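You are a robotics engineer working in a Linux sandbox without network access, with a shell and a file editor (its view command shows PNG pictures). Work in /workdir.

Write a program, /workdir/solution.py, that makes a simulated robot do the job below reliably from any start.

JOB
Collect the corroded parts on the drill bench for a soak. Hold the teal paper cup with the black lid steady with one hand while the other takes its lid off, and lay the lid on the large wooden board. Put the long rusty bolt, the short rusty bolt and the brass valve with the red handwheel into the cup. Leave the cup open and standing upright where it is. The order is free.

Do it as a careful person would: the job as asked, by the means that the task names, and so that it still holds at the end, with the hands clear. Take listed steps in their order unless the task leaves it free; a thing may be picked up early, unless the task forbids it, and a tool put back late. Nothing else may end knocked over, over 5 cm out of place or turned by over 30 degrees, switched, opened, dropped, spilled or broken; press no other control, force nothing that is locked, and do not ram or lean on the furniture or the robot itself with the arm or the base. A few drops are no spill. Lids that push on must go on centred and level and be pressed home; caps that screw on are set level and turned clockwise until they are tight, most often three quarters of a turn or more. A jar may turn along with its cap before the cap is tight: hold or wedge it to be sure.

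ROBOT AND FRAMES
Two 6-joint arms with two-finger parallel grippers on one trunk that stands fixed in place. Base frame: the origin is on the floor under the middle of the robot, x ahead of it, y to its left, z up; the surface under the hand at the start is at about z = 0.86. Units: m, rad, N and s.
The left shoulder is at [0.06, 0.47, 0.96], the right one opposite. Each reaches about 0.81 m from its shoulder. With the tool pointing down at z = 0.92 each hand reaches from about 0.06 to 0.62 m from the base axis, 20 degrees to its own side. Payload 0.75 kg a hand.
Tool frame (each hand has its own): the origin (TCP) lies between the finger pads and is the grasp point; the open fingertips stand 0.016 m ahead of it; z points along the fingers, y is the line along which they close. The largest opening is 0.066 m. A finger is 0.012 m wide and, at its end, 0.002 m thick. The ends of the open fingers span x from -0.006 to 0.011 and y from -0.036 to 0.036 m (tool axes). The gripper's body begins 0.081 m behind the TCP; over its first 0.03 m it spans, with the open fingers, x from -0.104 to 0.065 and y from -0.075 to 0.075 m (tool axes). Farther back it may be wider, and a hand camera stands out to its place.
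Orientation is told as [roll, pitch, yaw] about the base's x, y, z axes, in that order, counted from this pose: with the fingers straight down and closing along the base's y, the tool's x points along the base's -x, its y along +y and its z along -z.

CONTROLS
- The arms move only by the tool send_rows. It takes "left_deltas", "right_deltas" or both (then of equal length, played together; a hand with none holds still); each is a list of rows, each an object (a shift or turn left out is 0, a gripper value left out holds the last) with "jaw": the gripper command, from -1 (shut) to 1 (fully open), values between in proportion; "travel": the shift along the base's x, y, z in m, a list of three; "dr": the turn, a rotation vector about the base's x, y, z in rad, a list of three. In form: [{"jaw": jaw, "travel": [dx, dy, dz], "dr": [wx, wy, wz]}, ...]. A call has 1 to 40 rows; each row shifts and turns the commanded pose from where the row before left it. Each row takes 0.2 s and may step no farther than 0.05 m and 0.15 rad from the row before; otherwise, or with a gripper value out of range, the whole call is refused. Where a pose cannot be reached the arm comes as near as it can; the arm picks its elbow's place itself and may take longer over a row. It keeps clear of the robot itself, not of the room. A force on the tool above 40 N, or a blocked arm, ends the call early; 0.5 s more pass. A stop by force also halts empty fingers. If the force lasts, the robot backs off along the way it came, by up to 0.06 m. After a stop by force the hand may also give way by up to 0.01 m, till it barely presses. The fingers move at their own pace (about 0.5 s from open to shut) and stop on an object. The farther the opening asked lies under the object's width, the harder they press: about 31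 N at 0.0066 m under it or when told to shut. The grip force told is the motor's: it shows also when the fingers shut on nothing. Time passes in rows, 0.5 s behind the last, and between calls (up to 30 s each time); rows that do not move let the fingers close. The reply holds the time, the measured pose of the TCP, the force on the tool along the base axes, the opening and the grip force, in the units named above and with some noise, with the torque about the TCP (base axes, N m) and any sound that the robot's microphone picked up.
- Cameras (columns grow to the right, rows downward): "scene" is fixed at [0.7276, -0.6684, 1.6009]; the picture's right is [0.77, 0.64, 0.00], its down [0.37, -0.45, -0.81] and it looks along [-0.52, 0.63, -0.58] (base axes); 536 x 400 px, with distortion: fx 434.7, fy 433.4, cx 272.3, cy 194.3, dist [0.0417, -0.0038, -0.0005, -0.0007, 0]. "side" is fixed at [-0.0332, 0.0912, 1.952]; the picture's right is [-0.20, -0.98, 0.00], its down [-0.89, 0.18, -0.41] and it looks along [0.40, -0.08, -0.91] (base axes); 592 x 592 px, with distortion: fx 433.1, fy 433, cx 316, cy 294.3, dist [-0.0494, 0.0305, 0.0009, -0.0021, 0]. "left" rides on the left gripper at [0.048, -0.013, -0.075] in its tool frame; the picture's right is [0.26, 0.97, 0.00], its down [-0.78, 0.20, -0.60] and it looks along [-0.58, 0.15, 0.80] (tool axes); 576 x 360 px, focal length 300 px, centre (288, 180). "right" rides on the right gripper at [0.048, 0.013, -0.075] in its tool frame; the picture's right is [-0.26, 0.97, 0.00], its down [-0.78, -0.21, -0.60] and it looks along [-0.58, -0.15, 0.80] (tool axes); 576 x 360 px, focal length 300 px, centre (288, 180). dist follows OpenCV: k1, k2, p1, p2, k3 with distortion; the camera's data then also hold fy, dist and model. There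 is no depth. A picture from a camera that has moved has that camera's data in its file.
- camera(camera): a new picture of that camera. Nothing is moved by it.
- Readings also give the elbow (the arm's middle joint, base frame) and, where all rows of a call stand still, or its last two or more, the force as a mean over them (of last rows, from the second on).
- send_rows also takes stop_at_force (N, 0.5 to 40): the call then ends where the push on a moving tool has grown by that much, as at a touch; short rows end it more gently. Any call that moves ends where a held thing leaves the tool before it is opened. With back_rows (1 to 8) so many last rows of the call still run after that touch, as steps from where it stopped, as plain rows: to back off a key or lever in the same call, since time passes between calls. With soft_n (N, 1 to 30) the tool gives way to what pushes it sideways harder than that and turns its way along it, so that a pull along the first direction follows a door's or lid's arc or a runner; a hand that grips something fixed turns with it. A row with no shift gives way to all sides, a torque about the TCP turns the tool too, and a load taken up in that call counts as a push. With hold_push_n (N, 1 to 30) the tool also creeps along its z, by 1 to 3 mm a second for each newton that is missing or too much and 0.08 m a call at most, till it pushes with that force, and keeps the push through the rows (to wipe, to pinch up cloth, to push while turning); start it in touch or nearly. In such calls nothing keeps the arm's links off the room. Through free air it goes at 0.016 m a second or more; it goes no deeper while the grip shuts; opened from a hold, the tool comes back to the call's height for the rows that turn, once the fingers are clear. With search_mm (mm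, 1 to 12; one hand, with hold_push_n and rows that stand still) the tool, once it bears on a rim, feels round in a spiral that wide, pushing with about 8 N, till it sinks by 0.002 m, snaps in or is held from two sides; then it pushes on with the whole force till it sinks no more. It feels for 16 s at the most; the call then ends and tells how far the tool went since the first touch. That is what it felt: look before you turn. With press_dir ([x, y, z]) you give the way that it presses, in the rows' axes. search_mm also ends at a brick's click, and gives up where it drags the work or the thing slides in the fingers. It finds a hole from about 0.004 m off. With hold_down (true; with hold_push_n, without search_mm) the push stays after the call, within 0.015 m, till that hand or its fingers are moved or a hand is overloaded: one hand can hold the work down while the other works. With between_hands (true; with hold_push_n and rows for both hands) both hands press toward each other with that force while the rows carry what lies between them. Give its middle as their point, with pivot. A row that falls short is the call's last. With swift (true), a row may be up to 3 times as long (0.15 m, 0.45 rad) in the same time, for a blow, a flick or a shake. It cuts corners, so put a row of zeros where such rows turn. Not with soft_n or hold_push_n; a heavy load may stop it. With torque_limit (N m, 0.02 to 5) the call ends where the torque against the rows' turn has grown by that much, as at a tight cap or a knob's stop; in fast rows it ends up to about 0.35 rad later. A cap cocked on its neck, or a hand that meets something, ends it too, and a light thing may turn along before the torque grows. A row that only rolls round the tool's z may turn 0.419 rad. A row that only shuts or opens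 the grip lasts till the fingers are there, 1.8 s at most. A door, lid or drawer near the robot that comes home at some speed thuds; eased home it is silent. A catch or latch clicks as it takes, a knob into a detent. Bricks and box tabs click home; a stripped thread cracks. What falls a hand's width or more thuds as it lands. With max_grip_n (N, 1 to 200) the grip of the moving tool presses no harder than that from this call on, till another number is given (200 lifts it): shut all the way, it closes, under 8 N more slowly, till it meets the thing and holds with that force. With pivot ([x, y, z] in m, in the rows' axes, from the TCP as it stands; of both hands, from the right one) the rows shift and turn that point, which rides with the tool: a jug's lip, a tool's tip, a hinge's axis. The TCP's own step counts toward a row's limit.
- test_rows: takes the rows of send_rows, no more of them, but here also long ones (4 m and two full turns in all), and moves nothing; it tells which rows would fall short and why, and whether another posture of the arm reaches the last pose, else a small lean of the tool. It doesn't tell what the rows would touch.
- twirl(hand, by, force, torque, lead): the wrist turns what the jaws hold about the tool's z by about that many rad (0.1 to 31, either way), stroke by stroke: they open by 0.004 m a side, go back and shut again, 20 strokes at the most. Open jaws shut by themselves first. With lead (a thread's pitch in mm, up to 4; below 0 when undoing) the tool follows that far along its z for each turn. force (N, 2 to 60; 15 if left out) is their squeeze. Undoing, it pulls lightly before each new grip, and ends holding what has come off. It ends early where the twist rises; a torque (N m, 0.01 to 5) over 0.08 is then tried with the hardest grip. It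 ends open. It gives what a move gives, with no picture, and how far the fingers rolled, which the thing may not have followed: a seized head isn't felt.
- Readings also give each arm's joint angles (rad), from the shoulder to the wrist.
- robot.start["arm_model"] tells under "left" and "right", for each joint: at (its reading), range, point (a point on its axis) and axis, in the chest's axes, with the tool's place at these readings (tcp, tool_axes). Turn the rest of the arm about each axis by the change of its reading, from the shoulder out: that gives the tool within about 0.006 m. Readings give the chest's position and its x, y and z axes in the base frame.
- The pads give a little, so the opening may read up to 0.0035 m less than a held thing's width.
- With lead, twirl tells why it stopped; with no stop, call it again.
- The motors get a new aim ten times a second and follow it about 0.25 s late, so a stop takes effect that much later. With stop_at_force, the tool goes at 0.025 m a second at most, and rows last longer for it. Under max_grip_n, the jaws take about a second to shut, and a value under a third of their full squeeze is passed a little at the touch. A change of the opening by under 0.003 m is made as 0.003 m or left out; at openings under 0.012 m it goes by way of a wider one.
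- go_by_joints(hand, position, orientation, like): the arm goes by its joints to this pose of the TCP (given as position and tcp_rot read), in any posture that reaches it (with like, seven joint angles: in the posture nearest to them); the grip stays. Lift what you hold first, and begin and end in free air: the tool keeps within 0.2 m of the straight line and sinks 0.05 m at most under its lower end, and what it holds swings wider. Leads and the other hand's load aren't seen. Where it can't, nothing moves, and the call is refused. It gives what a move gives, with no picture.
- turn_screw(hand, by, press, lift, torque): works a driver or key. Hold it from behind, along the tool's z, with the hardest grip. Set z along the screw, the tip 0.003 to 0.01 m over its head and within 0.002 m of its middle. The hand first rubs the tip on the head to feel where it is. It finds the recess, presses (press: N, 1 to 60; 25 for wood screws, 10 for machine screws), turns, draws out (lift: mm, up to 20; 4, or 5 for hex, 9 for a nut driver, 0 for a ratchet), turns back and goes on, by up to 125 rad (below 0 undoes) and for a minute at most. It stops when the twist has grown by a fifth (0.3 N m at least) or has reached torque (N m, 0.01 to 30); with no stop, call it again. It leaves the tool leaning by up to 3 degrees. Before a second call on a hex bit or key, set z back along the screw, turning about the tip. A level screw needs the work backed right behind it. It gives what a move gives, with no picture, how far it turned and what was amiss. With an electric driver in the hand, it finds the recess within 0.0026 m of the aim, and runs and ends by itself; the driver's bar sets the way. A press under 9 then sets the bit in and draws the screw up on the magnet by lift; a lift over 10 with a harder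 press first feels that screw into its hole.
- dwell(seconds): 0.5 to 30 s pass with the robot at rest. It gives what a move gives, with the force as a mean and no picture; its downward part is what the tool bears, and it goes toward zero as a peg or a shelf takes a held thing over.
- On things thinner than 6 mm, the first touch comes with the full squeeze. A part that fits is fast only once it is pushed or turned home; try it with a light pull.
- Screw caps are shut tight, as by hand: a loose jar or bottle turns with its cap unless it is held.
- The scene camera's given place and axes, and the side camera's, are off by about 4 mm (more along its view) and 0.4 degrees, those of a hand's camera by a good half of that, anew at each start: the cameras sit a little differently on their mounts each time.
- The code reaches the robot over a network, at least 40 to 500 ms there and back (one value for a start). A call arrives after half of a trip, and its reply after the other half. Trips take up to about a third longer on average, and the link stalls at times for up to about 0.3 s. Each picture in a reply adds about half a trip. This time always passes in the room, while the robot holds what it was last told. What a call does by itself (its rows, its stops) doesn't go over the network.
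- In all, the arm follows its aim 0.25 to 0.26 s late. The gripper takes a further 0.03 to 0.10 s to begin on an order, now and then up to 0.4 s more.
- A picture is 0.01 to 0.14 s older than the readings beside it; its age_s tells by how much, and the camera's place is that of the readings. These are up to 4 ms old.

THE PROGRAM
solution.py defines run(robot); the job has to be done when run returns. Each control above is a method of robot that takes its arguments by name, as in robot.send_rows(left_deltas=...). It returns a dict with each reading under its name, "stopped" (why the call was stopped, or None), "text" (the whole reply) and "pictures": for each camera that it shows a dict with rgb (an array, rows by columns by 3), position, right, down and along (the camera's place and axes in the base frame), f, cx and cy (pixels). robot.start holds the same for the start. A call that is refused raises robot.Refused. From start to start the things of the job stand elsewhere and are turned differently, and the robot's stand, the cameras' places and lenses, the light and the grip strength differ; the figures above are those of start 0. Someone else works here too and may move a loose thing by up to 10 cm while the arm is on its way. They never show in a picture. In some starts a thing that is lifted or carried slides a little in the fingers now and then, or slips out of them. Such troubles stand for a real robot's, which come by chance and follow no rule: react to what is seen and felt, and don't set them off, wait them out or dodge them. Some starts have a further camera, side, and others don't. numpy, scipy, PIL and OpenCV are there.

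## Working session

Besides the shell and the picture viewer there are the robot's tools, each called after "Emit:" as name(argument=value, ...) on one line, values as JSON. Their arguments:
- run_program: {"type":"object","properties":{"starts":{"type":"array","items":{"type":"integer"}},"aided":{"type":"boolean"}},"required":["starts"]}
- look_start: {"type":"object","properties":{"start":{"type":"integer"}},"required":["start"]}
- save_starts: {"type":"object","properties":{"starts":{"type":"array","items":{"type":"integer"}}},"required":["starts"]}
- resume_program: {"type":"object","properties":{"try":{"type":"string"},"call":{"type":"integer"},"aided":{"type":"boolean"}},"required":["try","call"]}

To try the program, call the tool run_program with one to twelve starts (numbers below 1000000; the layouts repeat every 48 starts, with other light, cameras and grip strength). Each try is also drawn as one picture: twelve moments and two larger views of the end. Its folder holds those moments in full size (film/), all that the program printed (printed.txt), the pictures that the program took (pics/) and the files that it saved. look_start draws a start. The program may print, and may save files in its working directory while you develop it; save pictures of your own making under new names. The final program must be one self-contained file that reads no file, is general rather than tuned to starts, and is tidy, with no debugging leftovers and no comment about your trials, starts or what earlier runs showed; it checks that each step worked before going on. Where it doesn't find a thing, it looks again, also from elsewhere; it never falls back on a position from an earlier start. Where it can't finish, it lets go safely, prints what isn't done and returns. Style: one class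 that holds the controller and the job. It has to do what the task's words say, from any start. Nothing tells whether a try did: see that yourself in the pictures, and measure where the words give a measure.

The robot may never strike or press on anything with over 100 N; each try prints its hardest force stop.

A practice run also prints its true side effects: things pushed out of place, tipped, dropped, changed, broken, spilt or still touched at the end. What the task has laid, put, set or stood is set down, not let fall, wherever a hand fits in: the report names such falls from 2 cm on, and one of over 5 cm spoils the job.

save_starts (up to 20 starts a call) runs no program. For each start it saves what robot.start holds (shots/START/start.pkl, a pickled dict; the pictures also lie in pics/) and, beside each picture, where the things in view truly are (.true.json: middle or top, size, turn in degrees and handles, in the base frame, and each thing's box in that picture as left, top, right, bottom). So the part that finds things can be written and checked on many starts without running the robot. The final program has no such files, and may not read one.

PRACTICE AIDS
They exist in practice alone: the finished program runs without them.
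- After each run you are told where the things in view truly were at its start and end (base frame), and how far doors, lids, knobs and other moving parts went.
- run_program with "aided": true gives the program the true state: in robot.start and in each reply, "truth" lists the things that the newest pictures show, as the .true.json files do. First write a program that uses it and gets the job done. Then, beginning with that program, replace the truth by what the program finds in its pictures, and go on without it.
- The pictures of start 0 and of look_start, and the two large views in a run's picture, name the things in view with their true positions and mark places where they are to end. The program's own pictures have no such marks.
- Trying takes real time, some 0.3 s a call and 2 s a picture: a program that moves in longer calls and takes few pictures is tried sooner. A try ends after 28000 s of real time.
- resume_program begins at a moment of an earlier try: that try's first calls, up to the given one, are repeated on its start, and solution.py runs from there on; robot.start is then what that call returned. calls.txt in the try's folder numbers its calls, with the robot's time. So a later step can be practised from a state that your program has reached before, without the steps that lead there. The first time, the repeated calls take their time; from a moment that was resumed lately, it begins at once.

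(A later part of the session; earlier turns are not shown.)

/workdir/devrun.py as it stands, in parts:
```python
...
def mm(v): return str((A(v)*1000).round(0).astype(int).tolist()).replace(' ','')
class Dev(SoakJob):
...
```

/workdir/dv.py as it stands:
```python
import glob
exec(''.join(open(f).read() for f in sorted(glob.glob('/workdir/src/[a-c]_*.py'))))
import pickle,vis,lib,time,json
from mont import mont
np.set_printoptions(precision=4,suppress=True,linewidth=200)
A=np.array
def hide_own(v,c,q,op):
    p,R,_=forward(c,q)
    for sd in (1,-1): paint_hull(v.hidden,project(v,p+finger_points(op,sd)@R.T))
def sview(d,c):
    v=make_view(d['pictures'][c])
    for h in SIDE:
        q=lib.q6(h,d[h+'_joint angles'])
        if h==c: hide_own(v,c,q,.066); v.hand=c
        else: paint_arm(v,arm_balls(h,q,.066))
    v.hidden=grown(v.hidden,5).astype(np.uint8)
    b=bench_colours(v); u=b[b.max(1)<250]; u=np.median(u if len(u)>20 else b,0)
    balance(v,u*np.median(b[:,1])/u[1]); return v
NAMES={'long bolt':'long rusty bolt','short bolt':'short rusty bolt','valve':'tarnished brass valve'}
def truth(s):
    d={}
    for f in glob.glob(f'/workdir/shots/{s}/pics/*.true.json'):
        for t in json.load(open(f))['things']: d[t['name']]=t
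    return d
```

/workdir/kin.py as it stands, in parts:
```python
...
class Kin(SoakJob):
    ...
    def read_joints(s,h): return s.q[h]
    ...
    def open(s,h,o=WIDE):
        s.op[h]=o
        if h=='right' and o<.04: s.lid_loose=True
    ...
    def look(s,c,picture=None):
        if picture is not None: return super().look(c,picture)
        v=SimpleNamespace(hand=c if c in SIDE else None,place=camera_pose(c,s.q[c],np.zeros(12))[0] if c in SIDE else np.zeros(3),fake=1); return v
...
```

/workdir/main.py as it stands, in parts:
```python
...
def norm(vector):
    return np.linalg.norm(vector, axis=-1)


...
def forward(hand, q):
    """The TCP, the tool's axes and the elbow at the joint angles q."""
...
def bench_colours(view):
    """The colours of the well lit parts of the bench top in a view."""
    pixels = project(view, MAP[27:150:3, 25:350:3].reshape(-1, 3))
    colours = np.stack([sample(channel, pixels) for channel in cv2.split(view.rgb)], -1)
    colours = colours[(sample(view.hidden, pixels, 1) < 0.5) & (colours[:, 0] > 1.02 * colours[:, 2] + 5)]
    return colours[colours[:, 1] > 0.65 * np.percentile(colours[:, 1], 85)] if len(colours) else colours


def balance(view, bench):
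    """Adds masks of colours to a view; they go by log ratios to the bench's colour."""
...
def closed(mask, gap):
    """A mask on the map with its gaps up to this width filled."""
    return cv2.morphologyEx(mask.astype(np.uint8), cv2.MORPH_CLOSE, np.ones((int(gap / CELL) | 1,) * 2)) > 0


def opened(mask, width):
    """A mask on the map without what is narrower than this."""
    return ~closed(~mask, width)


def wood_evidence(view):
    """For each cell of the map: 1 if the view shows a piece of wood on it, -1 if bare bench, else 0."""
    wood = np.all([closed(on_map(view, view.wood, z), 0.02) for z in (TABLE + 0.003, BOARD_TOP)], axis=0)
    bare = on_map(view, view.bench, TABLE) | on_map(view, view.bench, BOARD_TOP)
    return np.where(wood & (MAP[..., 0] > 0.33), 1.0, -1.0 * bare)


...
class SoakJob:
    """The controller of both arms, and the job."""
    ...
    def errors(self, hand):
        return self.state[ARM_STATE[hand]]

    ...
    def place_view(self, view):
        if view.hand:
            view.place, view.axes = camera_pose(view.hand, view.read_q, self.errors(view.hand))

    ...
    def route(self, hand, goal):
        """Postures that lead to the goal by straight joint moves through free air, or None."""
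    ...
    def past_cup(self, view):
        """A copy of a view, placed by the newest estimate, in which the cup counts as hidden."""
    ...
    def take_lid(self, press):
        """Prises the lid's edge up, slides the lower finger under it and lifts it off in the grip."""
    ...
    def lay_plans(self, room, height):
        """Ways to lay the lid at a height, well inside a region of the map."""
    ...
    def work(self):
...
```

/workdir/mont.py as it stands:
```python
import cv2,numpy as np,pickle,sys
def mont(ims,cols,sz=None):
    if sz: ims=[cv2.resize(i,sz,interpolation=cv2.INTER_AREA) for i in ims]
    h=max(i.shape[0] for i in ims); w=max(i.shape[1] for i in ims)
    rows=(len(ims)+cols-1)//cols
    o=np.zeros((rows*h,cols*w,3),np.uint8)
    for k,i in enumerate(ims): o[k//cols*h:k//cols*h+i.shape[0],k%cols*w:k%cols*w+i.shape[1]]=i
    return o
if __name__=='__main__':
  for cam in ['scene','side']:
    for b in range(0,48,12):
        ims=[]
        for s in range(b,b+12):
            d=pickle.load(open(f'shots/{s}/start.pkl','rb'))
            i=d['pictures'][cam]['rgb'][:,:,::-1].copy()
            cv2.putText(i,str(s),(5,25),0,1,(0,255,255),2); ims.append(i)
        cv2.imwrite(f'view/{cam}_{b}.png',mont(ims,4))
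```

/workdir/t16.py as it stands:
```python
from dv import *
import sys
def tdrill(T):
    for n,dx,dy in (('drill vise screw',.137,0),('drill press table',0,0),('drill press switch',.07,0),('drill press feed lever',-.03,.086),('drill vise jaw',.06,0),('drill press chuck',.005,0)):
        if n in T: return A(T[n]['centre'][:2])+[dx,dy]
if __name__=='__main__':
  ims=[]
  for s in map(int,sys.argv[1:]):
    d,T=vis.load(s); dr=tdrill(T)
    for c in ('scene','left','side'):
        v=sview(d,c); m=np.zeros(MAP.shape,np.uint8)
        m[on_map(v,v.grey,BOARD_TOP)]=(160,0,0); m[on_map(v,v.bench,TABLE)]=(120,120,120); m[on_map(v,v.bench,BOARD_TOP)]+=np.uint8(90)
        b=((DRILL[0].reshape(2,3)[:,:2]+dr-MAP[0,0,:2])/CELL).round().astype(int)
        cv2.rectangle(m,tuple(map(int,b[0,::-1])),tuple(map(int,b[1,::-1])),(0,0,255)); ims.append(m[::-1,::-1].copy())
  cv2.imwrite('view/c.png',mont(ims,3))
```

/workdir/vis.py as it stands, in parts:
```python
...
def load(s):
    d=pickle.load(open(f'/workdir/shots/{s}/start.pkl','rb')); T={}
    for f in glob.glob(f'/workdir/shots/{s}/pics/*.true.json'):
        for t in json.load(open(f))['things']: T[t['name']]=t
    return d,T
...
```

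View /workdir/view/c.png

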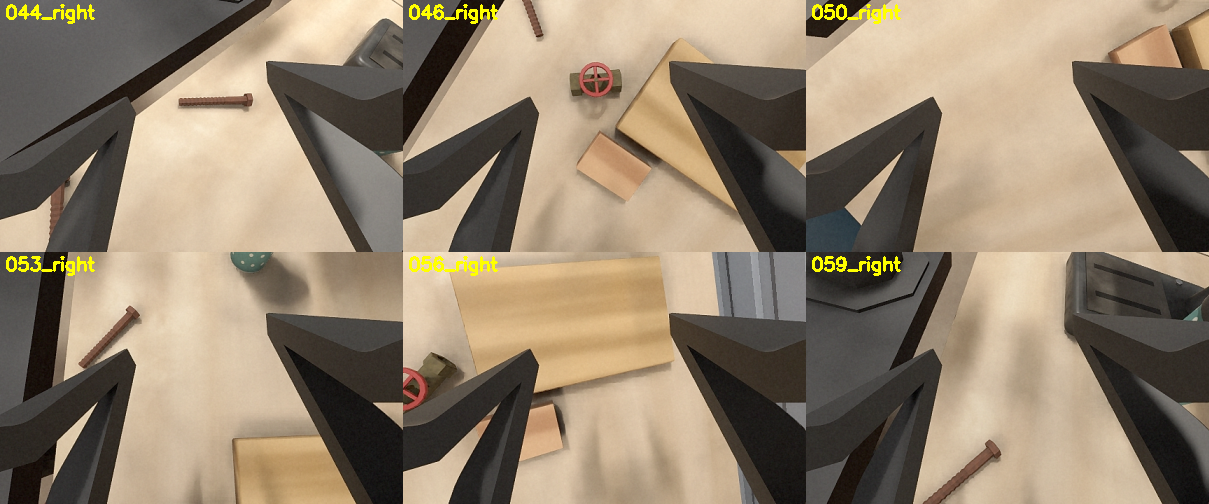

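View /workdir/runs/036_start17/film.png

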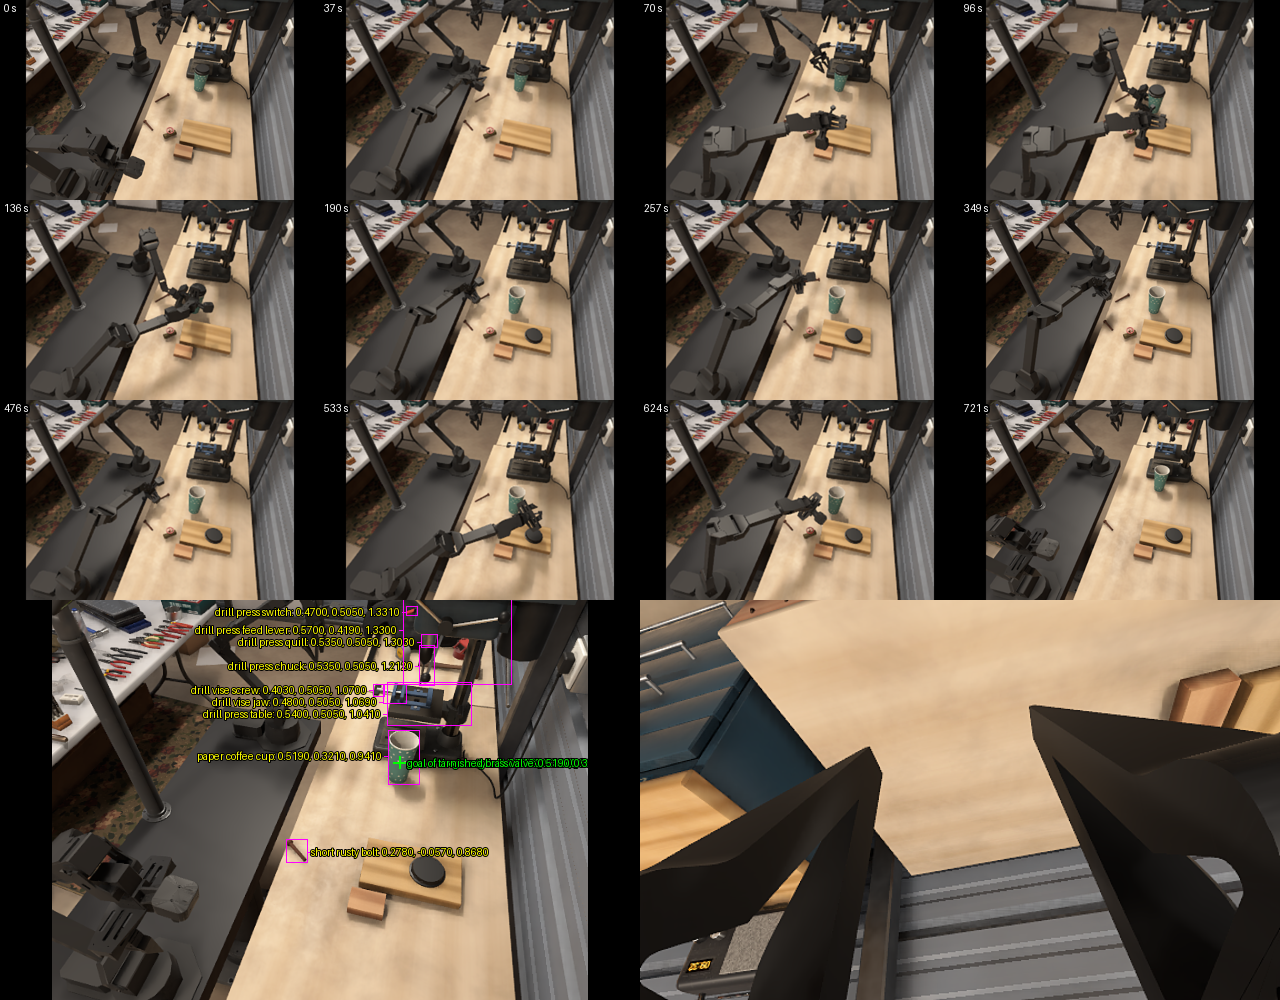

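```bash
cd /workdir && ls runs/036_start1/*.pkl runs/036_start17/*.pkl | tr '\n' ' '; cat > t32.py <<'E'
from kin import *
o=Kin.swing
def sw(s,h,goal):
    if s.load[h] is not None:
        w=s.route(h,goal); q=s.q[h]
        print('swing',np.degrees(q).round(),'->',w and [np.degrees(x).round() for x in w])
        for stop in w or []:
            legs=1+int(norm((stop-q)*JOINT_SWEEP)/.3)
            for p in np.linspace(q,stop,legs+1)[1:]: print('     ',np.degrees(p).round(),mm(forward(h,p)[0]))
            q=stop
    return o(s,h,goal)
Kin.swing=sw
for n in map(int,sys.argv[1:]):
    j=Kin(n); j.work(); print(j.log)
E
python3 t32.py 17 1 2>&1 | cut -c1-200; sed -n '126,146p' runs/036_start17/calls.txt | tr '\n' ';'
```

```text
runs/036_start1/colours.pkl runs/036_start1/prep.pkl runs/036_start1/snap112.pkl runs/036_start1/snap136.pkl runs/036_start1/snap161.pkl runs/036_start1/snap181.pkl runs/036_start1/snap62.pkl runs/036_start1/views.pkl runs/036_start17/colours.pkl runs/036_start17/prep.pkl runs/036_start17/snap117.pkl runs/036_start17/snap448.pkl runs/036_start17/snap471.pkl runs/036_start17/snap493.pkl runs/036_start17/snap521.pkl runs/036_start17/snap68.pkl runs/036_start17/snap85.pkl runs/036_start17/views.pkl swing [42. 50. 34. 69. 51. 18.] -> [array([42., 41., 34., 69., 51., 18.]), array([33., 21., 95., 85., 23., -6.])]
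      [42. 41. 34. 69. 51. 18.] [459,88,1199]
      [38. 31. 64. 77. 37.  6.] [513,26,1113]
      [33. 21. 95. 85. 23. -6.] [518,-81,1001]
swing [ 76.  32.  68. -15.  55.  32.] -> [array([  61.,   34.,   35.,  -23.,   34., -156.]), array([  61.,   43.,   35.,  -23.,   34., -156.])]
      [ 68.  33.  52. -19.  45. -62.] [349,131,1086]
      [  61.   34.   35.  -23.   34. -156.] [438,110,1237]
      [  61.   43.   35.  -23.   34. -156.] [454,139,1131]
swing [ 73.  24.  76. -13.  85. 112.] -> [array([ 65.,  25.,  41.,  54.,  31., 124.]), array([ 47.,  45.,  41.,  54.,  31., 124.])]
      [ 69.  25.  59.  20.  58. 118.] [223,111,1099]
      [ 65.  25.  41.  54.  31. 124.] [259,141,1341]
      [ 47.  45.  41.  54.  31. 124.] [493,123,1099]
swing [49. 11. 96. -3. 60. 10.] -> [array([ 52.,  42.,  31.,  26.,  26., 153.]), array([ 52.,  50.,  31.,  26.,  26., 153.])]
      [50. 21. 74.  7. 48. 58.] [418,-11,1033]
      [ 51.  31.  52.  17.  37. 106.] [455,80,1121]
      [ 52.  42.  31.  26.  26. 153.] [470,128,1215]
      [ 52.  50.  31.  26.  26. 153.] [489,152,1104]
The job is done.
['h-1', 'moveTrue[-0.04 -0.18]', 't90', 'rel', 'l:r0.5E', 's:r0.2', 'v:r0.2', 'h-38', 'moveTrue[0.04 0.18]', 'rel']
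swing [  63.   32.   67. -100.  -25.    5.] -> [array([  46.,   43.,   40., -138.,  -33.,   43.]), array([  46.,   52.,   40., -138.,  -33.,   43.])]
      [  54.   37.   54. -119.  -29.   24.] [402,151,1106]
      [  46.   43.   40. -138.  -33.   43.] [514,98,1110]
      [  46.   52.   40. -138.  -33.   43.] [524,108,1001]
swing [ 71.  40.  48. -11.  82.  52.] -> [array([ 71.,  32.,  34., -11.,  82.,  52.]), array([ 66.,  37.,  50.,  50.,  28., 128.])]
      [ 71.  32.  34. -11.  82.  52.] [284,72,1141]
      [69. 34. 42. 20. 55. 90.] [247,163,1122]
      [ 66.  37.  50.  50.  28. 128.] [280,207,1131]
swing [49.  9. 98. -2. 59.  9.] -> [array([ 62.,  30.,  54.,  63.,  28., 114.]), array([ 62.,  38.,  54.,  63.,  28., 114.])]
      [56. 19. 76. 30. 43. 61.] [334,55,1064]
      [ 62.  30.  54.  63.  28. 114.] [300,169,1203]
      [ 62.  38.  54.  63.  28. 114.] [314,195,1099]
swing [ 68.  -7. 118. -15.  70.  95.] -> [array([ 65.,  34.,  45.,  53.,  28., 125.]), array([ 65.,  43.,  45.,  53.,  28., 125.])]
      [ 67.   6.  94.   7.  56. 105.] [225,-31,1018]
      [ 66.  20.  69.  30.  42. 115.] [247,113,1109]
      [ 65.  34.  45.  53.  28. 125.] [286,192,1211]
      [ 65.  43.  45.  53.  28. 125.] [298,218,1104]
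The job is done.
['noroute-l', 'h-19', 't88', 'l:r0.2E', 's:r0.2', 'v:r0.2', 'rel']
126 175.4 s go_by_joints;127 178.4 s go_by_joints;128 180.0 s go_by_joints;129 181.1 s go_by_joints;130 182.6 s send_rows;131 182.7 s camera;132 185.3 s send_rows;133 186.2 s send_rows;134 186.3 s camera;135 189.1 s send_rows;136 190.0 s send_rows;137 191.0 s send_rows;138 192.1 s send_rows;139 193.8 s send_rows;140 194.6 s send_rows;141 196.2 s send_rows;142 198.9 s send_rows;143 201.2 s go_by_joints;144 203.3 s go_by_joints;145 205.4 s go_by_joints;146 206.8 s go_by_joints;
```

```bash
cd /workdir && cat >> kin.py <<'E'
def from_snap(n,path):
    j=Kin(n); d=pickle.load(open(f'/workdir/runs/{path}.pkl','rb')); rd=d.pop('reading'); vars(j).update(d); j.reading=rd
    for h in SIDE: j.q[h]=SoakJob.read_joints(j,h); j.op[h]=rd[h+'_opening']
    for h in SIDE: j.q[h]=j.q[h]+j.errors(h)[:6]
    j.state[:24]=0; j.cup_home=j.cup[:2] if j.cup_home is None else j.cup_home; j.log=[]
    return j
E
cat > t33.py <<'E'
from kin import *
j=from_snap(1,'036_start1/snap62')
print(j.take_lid(0),np.degrees(j.q['right']).round(),j.log)
for k in range(2):
    pl=j.lay_plans(j.wood,BOARD_TOP); print(len(pl),[(mm(p.spot),np.degrees(p.first).round()) for p in pl],[j.route('right',p.first) is not None for p in pl])
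    j.take_lid(0.001);print(np.degrees(j.q['right']).round())
print(MAP[j.wood>.058].min(0),MAP[j.wood>.058].max(0))
xs={}
for n in range(48):
    d,T=vis.load(n)
    for k in list(NAMES.values())+['paper coffee cup']:
        if k in T: xs.setdefault(k,[]).append(T[k]['centre'][:2])
for k,v in xs.items(): print(k,len(v),np.percentile(v,[0,10,50,90,100],axis=0).T)
E
python3 t33.py
```

```text
True [  62.   32.   67. -100.  -25.    6.] ['t87']
0 [] []
[  62.   32.   67. -100.  -25.    6.]
0 [] []
[  62.   32.   67. -100.  -25.    6.]
[0.628 0.128 0.86 ] [0.692 0.164 0.86 ]
long rusty bolt 48 [[ 0.268   0.3007  0.3735  0.4654  0.541 ]
 [-0.249  -0.1677 -0.0345  0.0987  0.274 ]]
short rusty bolt 48 [[ 0.265   0.2945  0.3885  0.4923  0.528 ]
 [-0.377  -0.3139 -0.145  -0.0226  0.155 ]]
tarnished brass valve 48 [[ 0.262   0.3109  0.408   0.4864  0.564 ]
 [-0.478  -0.3803 -0.23   -0.1711  0.034 ]]
paper coffee cup 48 [[ 0.284   0.3241  0.3915  0.4666  0.519 ]
 [-0.005   0.0497  0.1485  0.2822  0.378 ]]
```

```bash
cd /workdir && cat > t34.py <<'E'
from devrun import *
from mont import mont
import os; os.chdir('/tmp')
run,snap=sys.argv[1:3]
vs=pickle.load(open(f'/workdir/runs/{run}/views.pkl','rb')); cols=pickle.load(open(f'/workdir/runs/{run}/colours.pkl','rb'))
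ims=[]
j=Dev.__new__(Dev); vars(j).update(pickle.load(open(f'/workdir/runs/{snap}.pkl','rb')))
def tile(a): return cv2.resize(np.ascontiguousarray(a[::-1,::-1][:,70:330]),(576,360),interpolation=cv2.INTER_NEAREST)
for d in vs:
    if d['n'] not in map(int,sys.argv[3:]): continue
    v=SimpleNamespace(**d); v.rgb=v.rgb.astype(np.float32); j.place_view(v)
    b=bench_colours(v); bench=np.median(cols[v.camera],0)
    balance(v,bench*(np.median(b[:,1])/bench[1] if len(b)>100 else 1))
    e=wood_evidence(j.past_cup(v))
    ims+= [cv2.resize(v.rgb.astype(np.uint8)[...,::-1],(576,360)),tile(np.dstack([e<0,e>0,e>0]).astype(np.uint8)*200)]
ims.append(tile(np.dstack([j.wood>.058,j.wood>0,j.wood_votes>0]).astype(np.uint8)*200))
cv2.imwrite('/workdir/view/c.png',cv2.resize(mont(ims,4),None,fx=.6,fy=.6,interpolation=cv2.INTER_AREA))
E
python3 t34.py 036_start1 036_start1/snap62 36 37 40 44 48; grep -n "notice" runs/036_start1/log.txt | head -6 | cut -c1-60
```

```text
14: 36    54   notice scene w0.076 l:[15,-4]3d f0.89m0.08b0.
15: 37    54   notice side w0.076 v:[-3,-2]1d f0.76m0.10b0.1
16: 40    61    notice right w0.076 l:[12,0]0d f0.88m0.05b0.
18: 44    66    notice right w0.076 v:[8,0]0d f0.73m0.15b0.1
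21: 48    70    notice right w0.076
44:101   145   notice right w0.076
```

View /workdir/view/c.png

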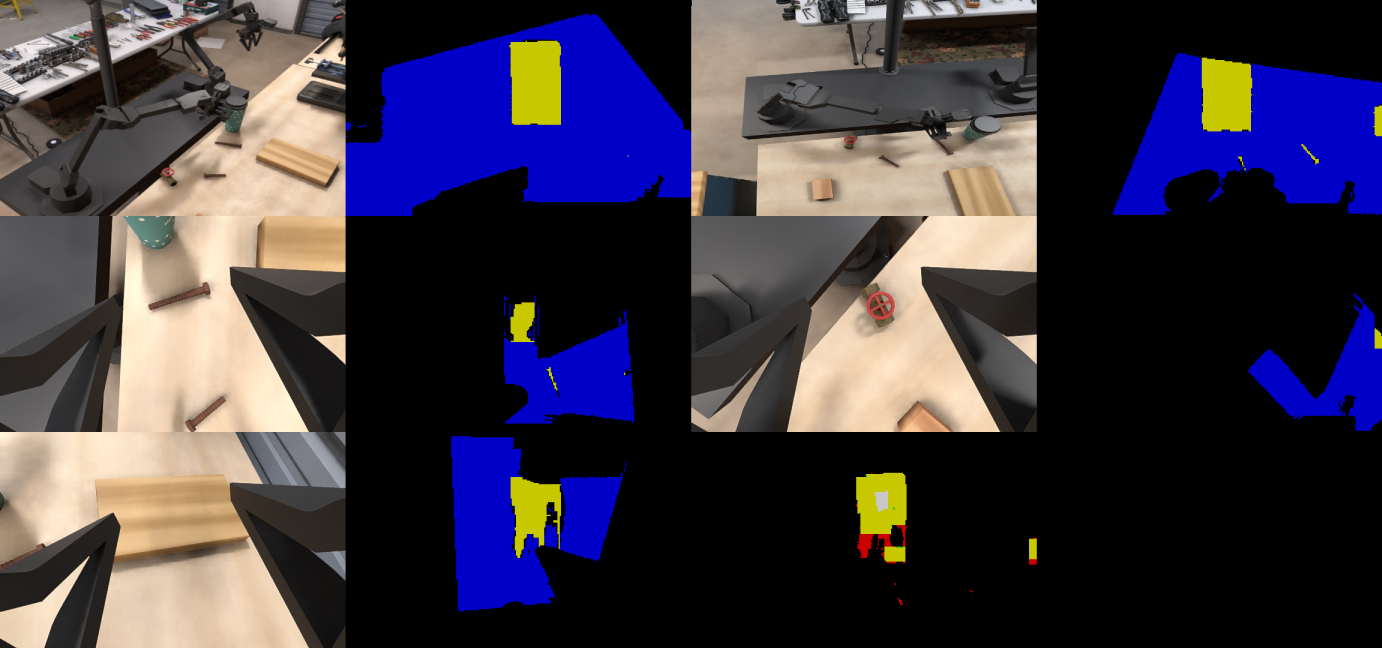

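```bash
cd /workdir && cat > t35.py <<'E'
from kin import *
import collections
c=collections.Counter()
for n in range(48):
    d,T=vis.load(n); c.update(T.keys())
    try: j=Kin(n)
    except Exception as e: print(n,e); continue
    out=[]
    for cam in j.cameras:
        v=j.look(cam,d['pictures'][cam]); e=wood_evidence(v); w=opened(closed(e>0,.012),.044)
        k,lab,st,_=cv2.connectedComponentsWithStats(w.astype(np.uint8))
        if k>1:
            i=1+st[1:,4].argmax(); (x,y),(a,b),an=cv2.minAreaRect(MAP[lab==i][:,:2].astype(np.float32)*1000)
            if a<b: a,b,an=b,a,an+90
            out.append(f'{cam[:2]} ({x:.0f},{y:.0f}) {a:.0f}x{b:.0f} {(an+90)%180-90:.0f}d')
    print(n,*out,'|',*[f"{k}{mm(T[k]['centre'])}" for k in T if 'block' in k or 'board' in k])
print(c)
E
python3 t35.py
```

```text
0 sc (648,-94) 256x148 0d si (648,-102) 256x148 0d | pine block[590,-400,875]
1 sc (618,146) 260x148 0d si (578,148) 220x144 0d | pine block[500,-326,875]
2 sc (652,-198) 256x148 0d si (650,-202) 260x148 0d | pine block[550,-370,875]
3 sc (592,-90) 256x148 0d si (592,-100) 256x152 0d |
4 sc (632,-114) 256x148 0d si (652,-100) 256x152 0d | pine block[499,-400,875]
5 si (568,-52) 192x144 0d | pine block[500,-297,875]
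6 sc (646,6) 252x148 0d si (652,-4) 256x152 0d | pine block[550,-331,875]
7 sc (652,-110) 256x148 0d si (642,-102) 236x148 0d |
8 sc (600,-54) 256x148 0d si (598,-52) 260x152 0d | pine block[500,-468,875]
9 sc (618,-2) 172x148 0d si (616,-8) 184x144 0d | pine block[519,-300,875]
10 sc (652,96) 256x144 0d si (654,108) 260x152 0d | pine block[550,-311,875]
11 sc (678,38) 204x148 0d si (678,50) 220x148 0d |
12 sc (598,-56) 260x152 0d si (578,-48) 212x152 0d | pine block[500,-469,875]
13 sc (658,-54) 260x148 0d si (648,-46) 256x148 0d |
14 sc (610,156) 260x152 0d si (600,148) 256x152 0d | pine block[500,-347,875]
15 sc (610,-6) 260x148 0d si (602,4) 260x144 0d |
16 sc (650,-92) 252x144 0d si (648,-102) 256x148 0d |
17 sc (600,-94) 276x225 1d si (586,-94) 268x228 0d |
18 sc (654,-50) 260x148 0d si (656,-52) 256x152 0d |
19 sc (644,-6) 256x148 0d si (650,-4) 260x152 0d |
20 sc (592,-60) 256x144 0d si (596,-48) 256x152 0d | pine block[500,-410,875]
21 sc (652,-100) 256x144 0d si (644,-98) 256x148 0d | pine block[550,-311,875]
22 sc (686,-58) 204x140 0d si (646,-50) 252x148 0d | pine block[550,-285,875]
23 sc (656,-110) 248x148 0d si (662,-100) 260x152 0d | pine block[550,-297,875]
24 sc (602,-160) 260x152 0d si (584,-188) 272x224 0d | pine block[500,-271,875]
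25 sc (584,-244) 243x125 1d si (574,-254) 196x148 0d | pine block[500,-412,875]
26 sc (596,-104) 260x148 2d si (604,-108) 256x152 0d | pine block[500,-308,875]
27 sc (590,-46) 252x148 0d si (594,-52) 252x152 0d | pine block[500,-381,875]
28 sc (650,-56) 252x144 0d si (650,-48) 260x152 0d |
29 sc (586,-46) 260x148 0d si (596,-50) 256x156 0d | pine block[500,-311,875]
30 sc (574,-94) 188x148 0d si (600,-104) 256x152 0d |
31 sc (642,-100) 255x149 1d si (648,-94) 256x148 0d | pine block[550,-332,875]
32 si (592,-50) 256x148 0d | pine block[500,-185,875]
33 sc (646,-246) 268x220 0d si (646,-238) 276x228 0d | pine block[550,-326,875]
34 sc (600,-46) 256x148 0d si (596,-50) 256x148 0d | pine block[500,-409,875]
35 sc (644,-190) 259x129 1d si (572,-194) 148x104 -90d | pine block[550,-373,875]
36 sc (688,-58) 232x148 0d si (698,-54) 244x148 0d |
37 sc (604,-18) 256x172 0d si (596,-36) 272x224 0d |
38 sc (614,-54) 260x148 0d si (598,-58) 252x148 0d | pine block[545,-350,875]
39 sc (610,-52) 172x144 0d si (648,-44) 256x152 0d |
40 sc (654,-52) 244x144 0d si (654,-52) 260x152 0d |
41 sc (596,-268) 232x184 0d si (586,-286) 268x220 0d | pine block[500,-372,875]
42 sc (608,-56) 256x144 0d si (598,-50) 252x148 0d |
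43 sc (684,-46) 200x148 0d si (654,-46) 260x148 0d |
44 sc (586,-136) 252x112 0d si (598,-150) 260x148 0d | pine block[500,-313,875]
45 sc (552,-54) 152x148 0d si (600,-54) 256x148 0d |
46 sc (580,-154) 232x148 0d si (600,-156) 264x152 0d | pine block[500,-343,875]
47 sc (602,-158) 260x148 0d si (602,-154) 260x148 0d | pine block[500,-299,875]
Counter({'paper coffee cup': 48, 'long rusty bolt': 48, 'short rusty bolt': 48, 'tarnished brass valve': 48, 'cup lid': 48, 'drill vise screw': 44, 'drill vise jaw': 43, 'drill press table': 43, 'drill press feed lever': 43, 'drill press chuck': 40, 'table crank': 34, 'drill press switch': 33, 'drill press quill': 33, 'pine block': 30})
```

```bash
cd /workdir && cat > t36.py <<'E'
from devrun import *
from mont import mont
import os; os.chdir('/tmp')
ims=[]
for run,n in (('036_start1',48),('036_start1',40),('036_start17',54),('026_start0',48),('026_start3',41),('036_start17',47)):
    vs=pickle.load(open(f'/workdir/runs/{run}/views.pkl','rb')); cols=pickle.load(open(f'/workdir/runs/{run}/colours.pkl','rb'))
    d=[d for d in vs if d['n']==n][0]
    v=SimpleNamespace(**d); v.rgb=v.rgb.astype(np.float32)
    b=bench_colours(v); bench=np.median(cols[v.camera],0); print(run,n,bench,np.median(b,0),len(b),np.round([np.log(c[0]/c[2]) for c in cols[v.camera]],2)[:14])
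    balance(v,bench*(np.median(b[:,1])/bench[1] if len(b)>100 else 1))
    w=v.red-v.blue
    ims.append(cv2.applyColorMap(np.clip((w+.2)/.8*255,0,255).astype(np.uint8),cv2.COLORMAP_JET))
    if n==48 and '1' in run: print(w[150,160:420:20].round(2),v.rgb[150,160:420:40])
cv2.imwrite('/workdir/view/c.png',cv2.resize(mont(ims,3),None,fx=.7,fy=.7))
E
python3 t36.py
```

```text
036_start1 48 [232.1034 196.7728 164.3706] [225.8403 197.0616 168.5349] 1053 [0.31 0.39 0.3  0.3  0.49 0.32 0.3  0.3  0.31]
[-0.16 -0.14  0.19  0.24  0.26  0.27  0.28  0.28  0.29  0.28  0.27  0.29  0.24] [[ 88.  82.  75.]
 [222. 178. 128.]
 [205. 161. 111.]
 [183. 145.  97.]
 [177. 139.  93.]
 [188. 148. 100.]
 [199. 158. 109.]]
036_start1 40 [232.1034 196.7728 164.3706] [244.0211 214.9803 183.8539] 495 [0.31 0.39 0.3  0.3  0.49 0.32 0.3  0.3  0.31]
036_start17 54 [201.0652 174.0659 141.867 ] [195.868  166.2855 134.9773] 985 [0.37 0.33 0.36 0.31 0.33 0.32 0.38 0.36 0.33 0.51 0.33 0.37 0.4  0.35]
026_start0 48 [192.1209 168.8023 143.084 ] [189.4035 159.4711 124.911 ] 861 [0.34 0.3  0.3  0.33 0.32 0.31 0.33 0.34 0.34 0.42 0.24 0.25]
026_start3 41 [220.743  192.2614 161.782 ] [209.0685 179.6227 150.1628] 980 [0.34 0.29 0.37 0.33 0.33 0.33 0.3 ]
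036_start17 47 [201.0652 174.0659 141.867 ] [198.5676 165.7592 119.6145] 800 [0.37 0.33 0.36 0.31 0.33 0.32 0.38 0.36 0.33 0.51 0.33 0.37 0.4  0.35]
```

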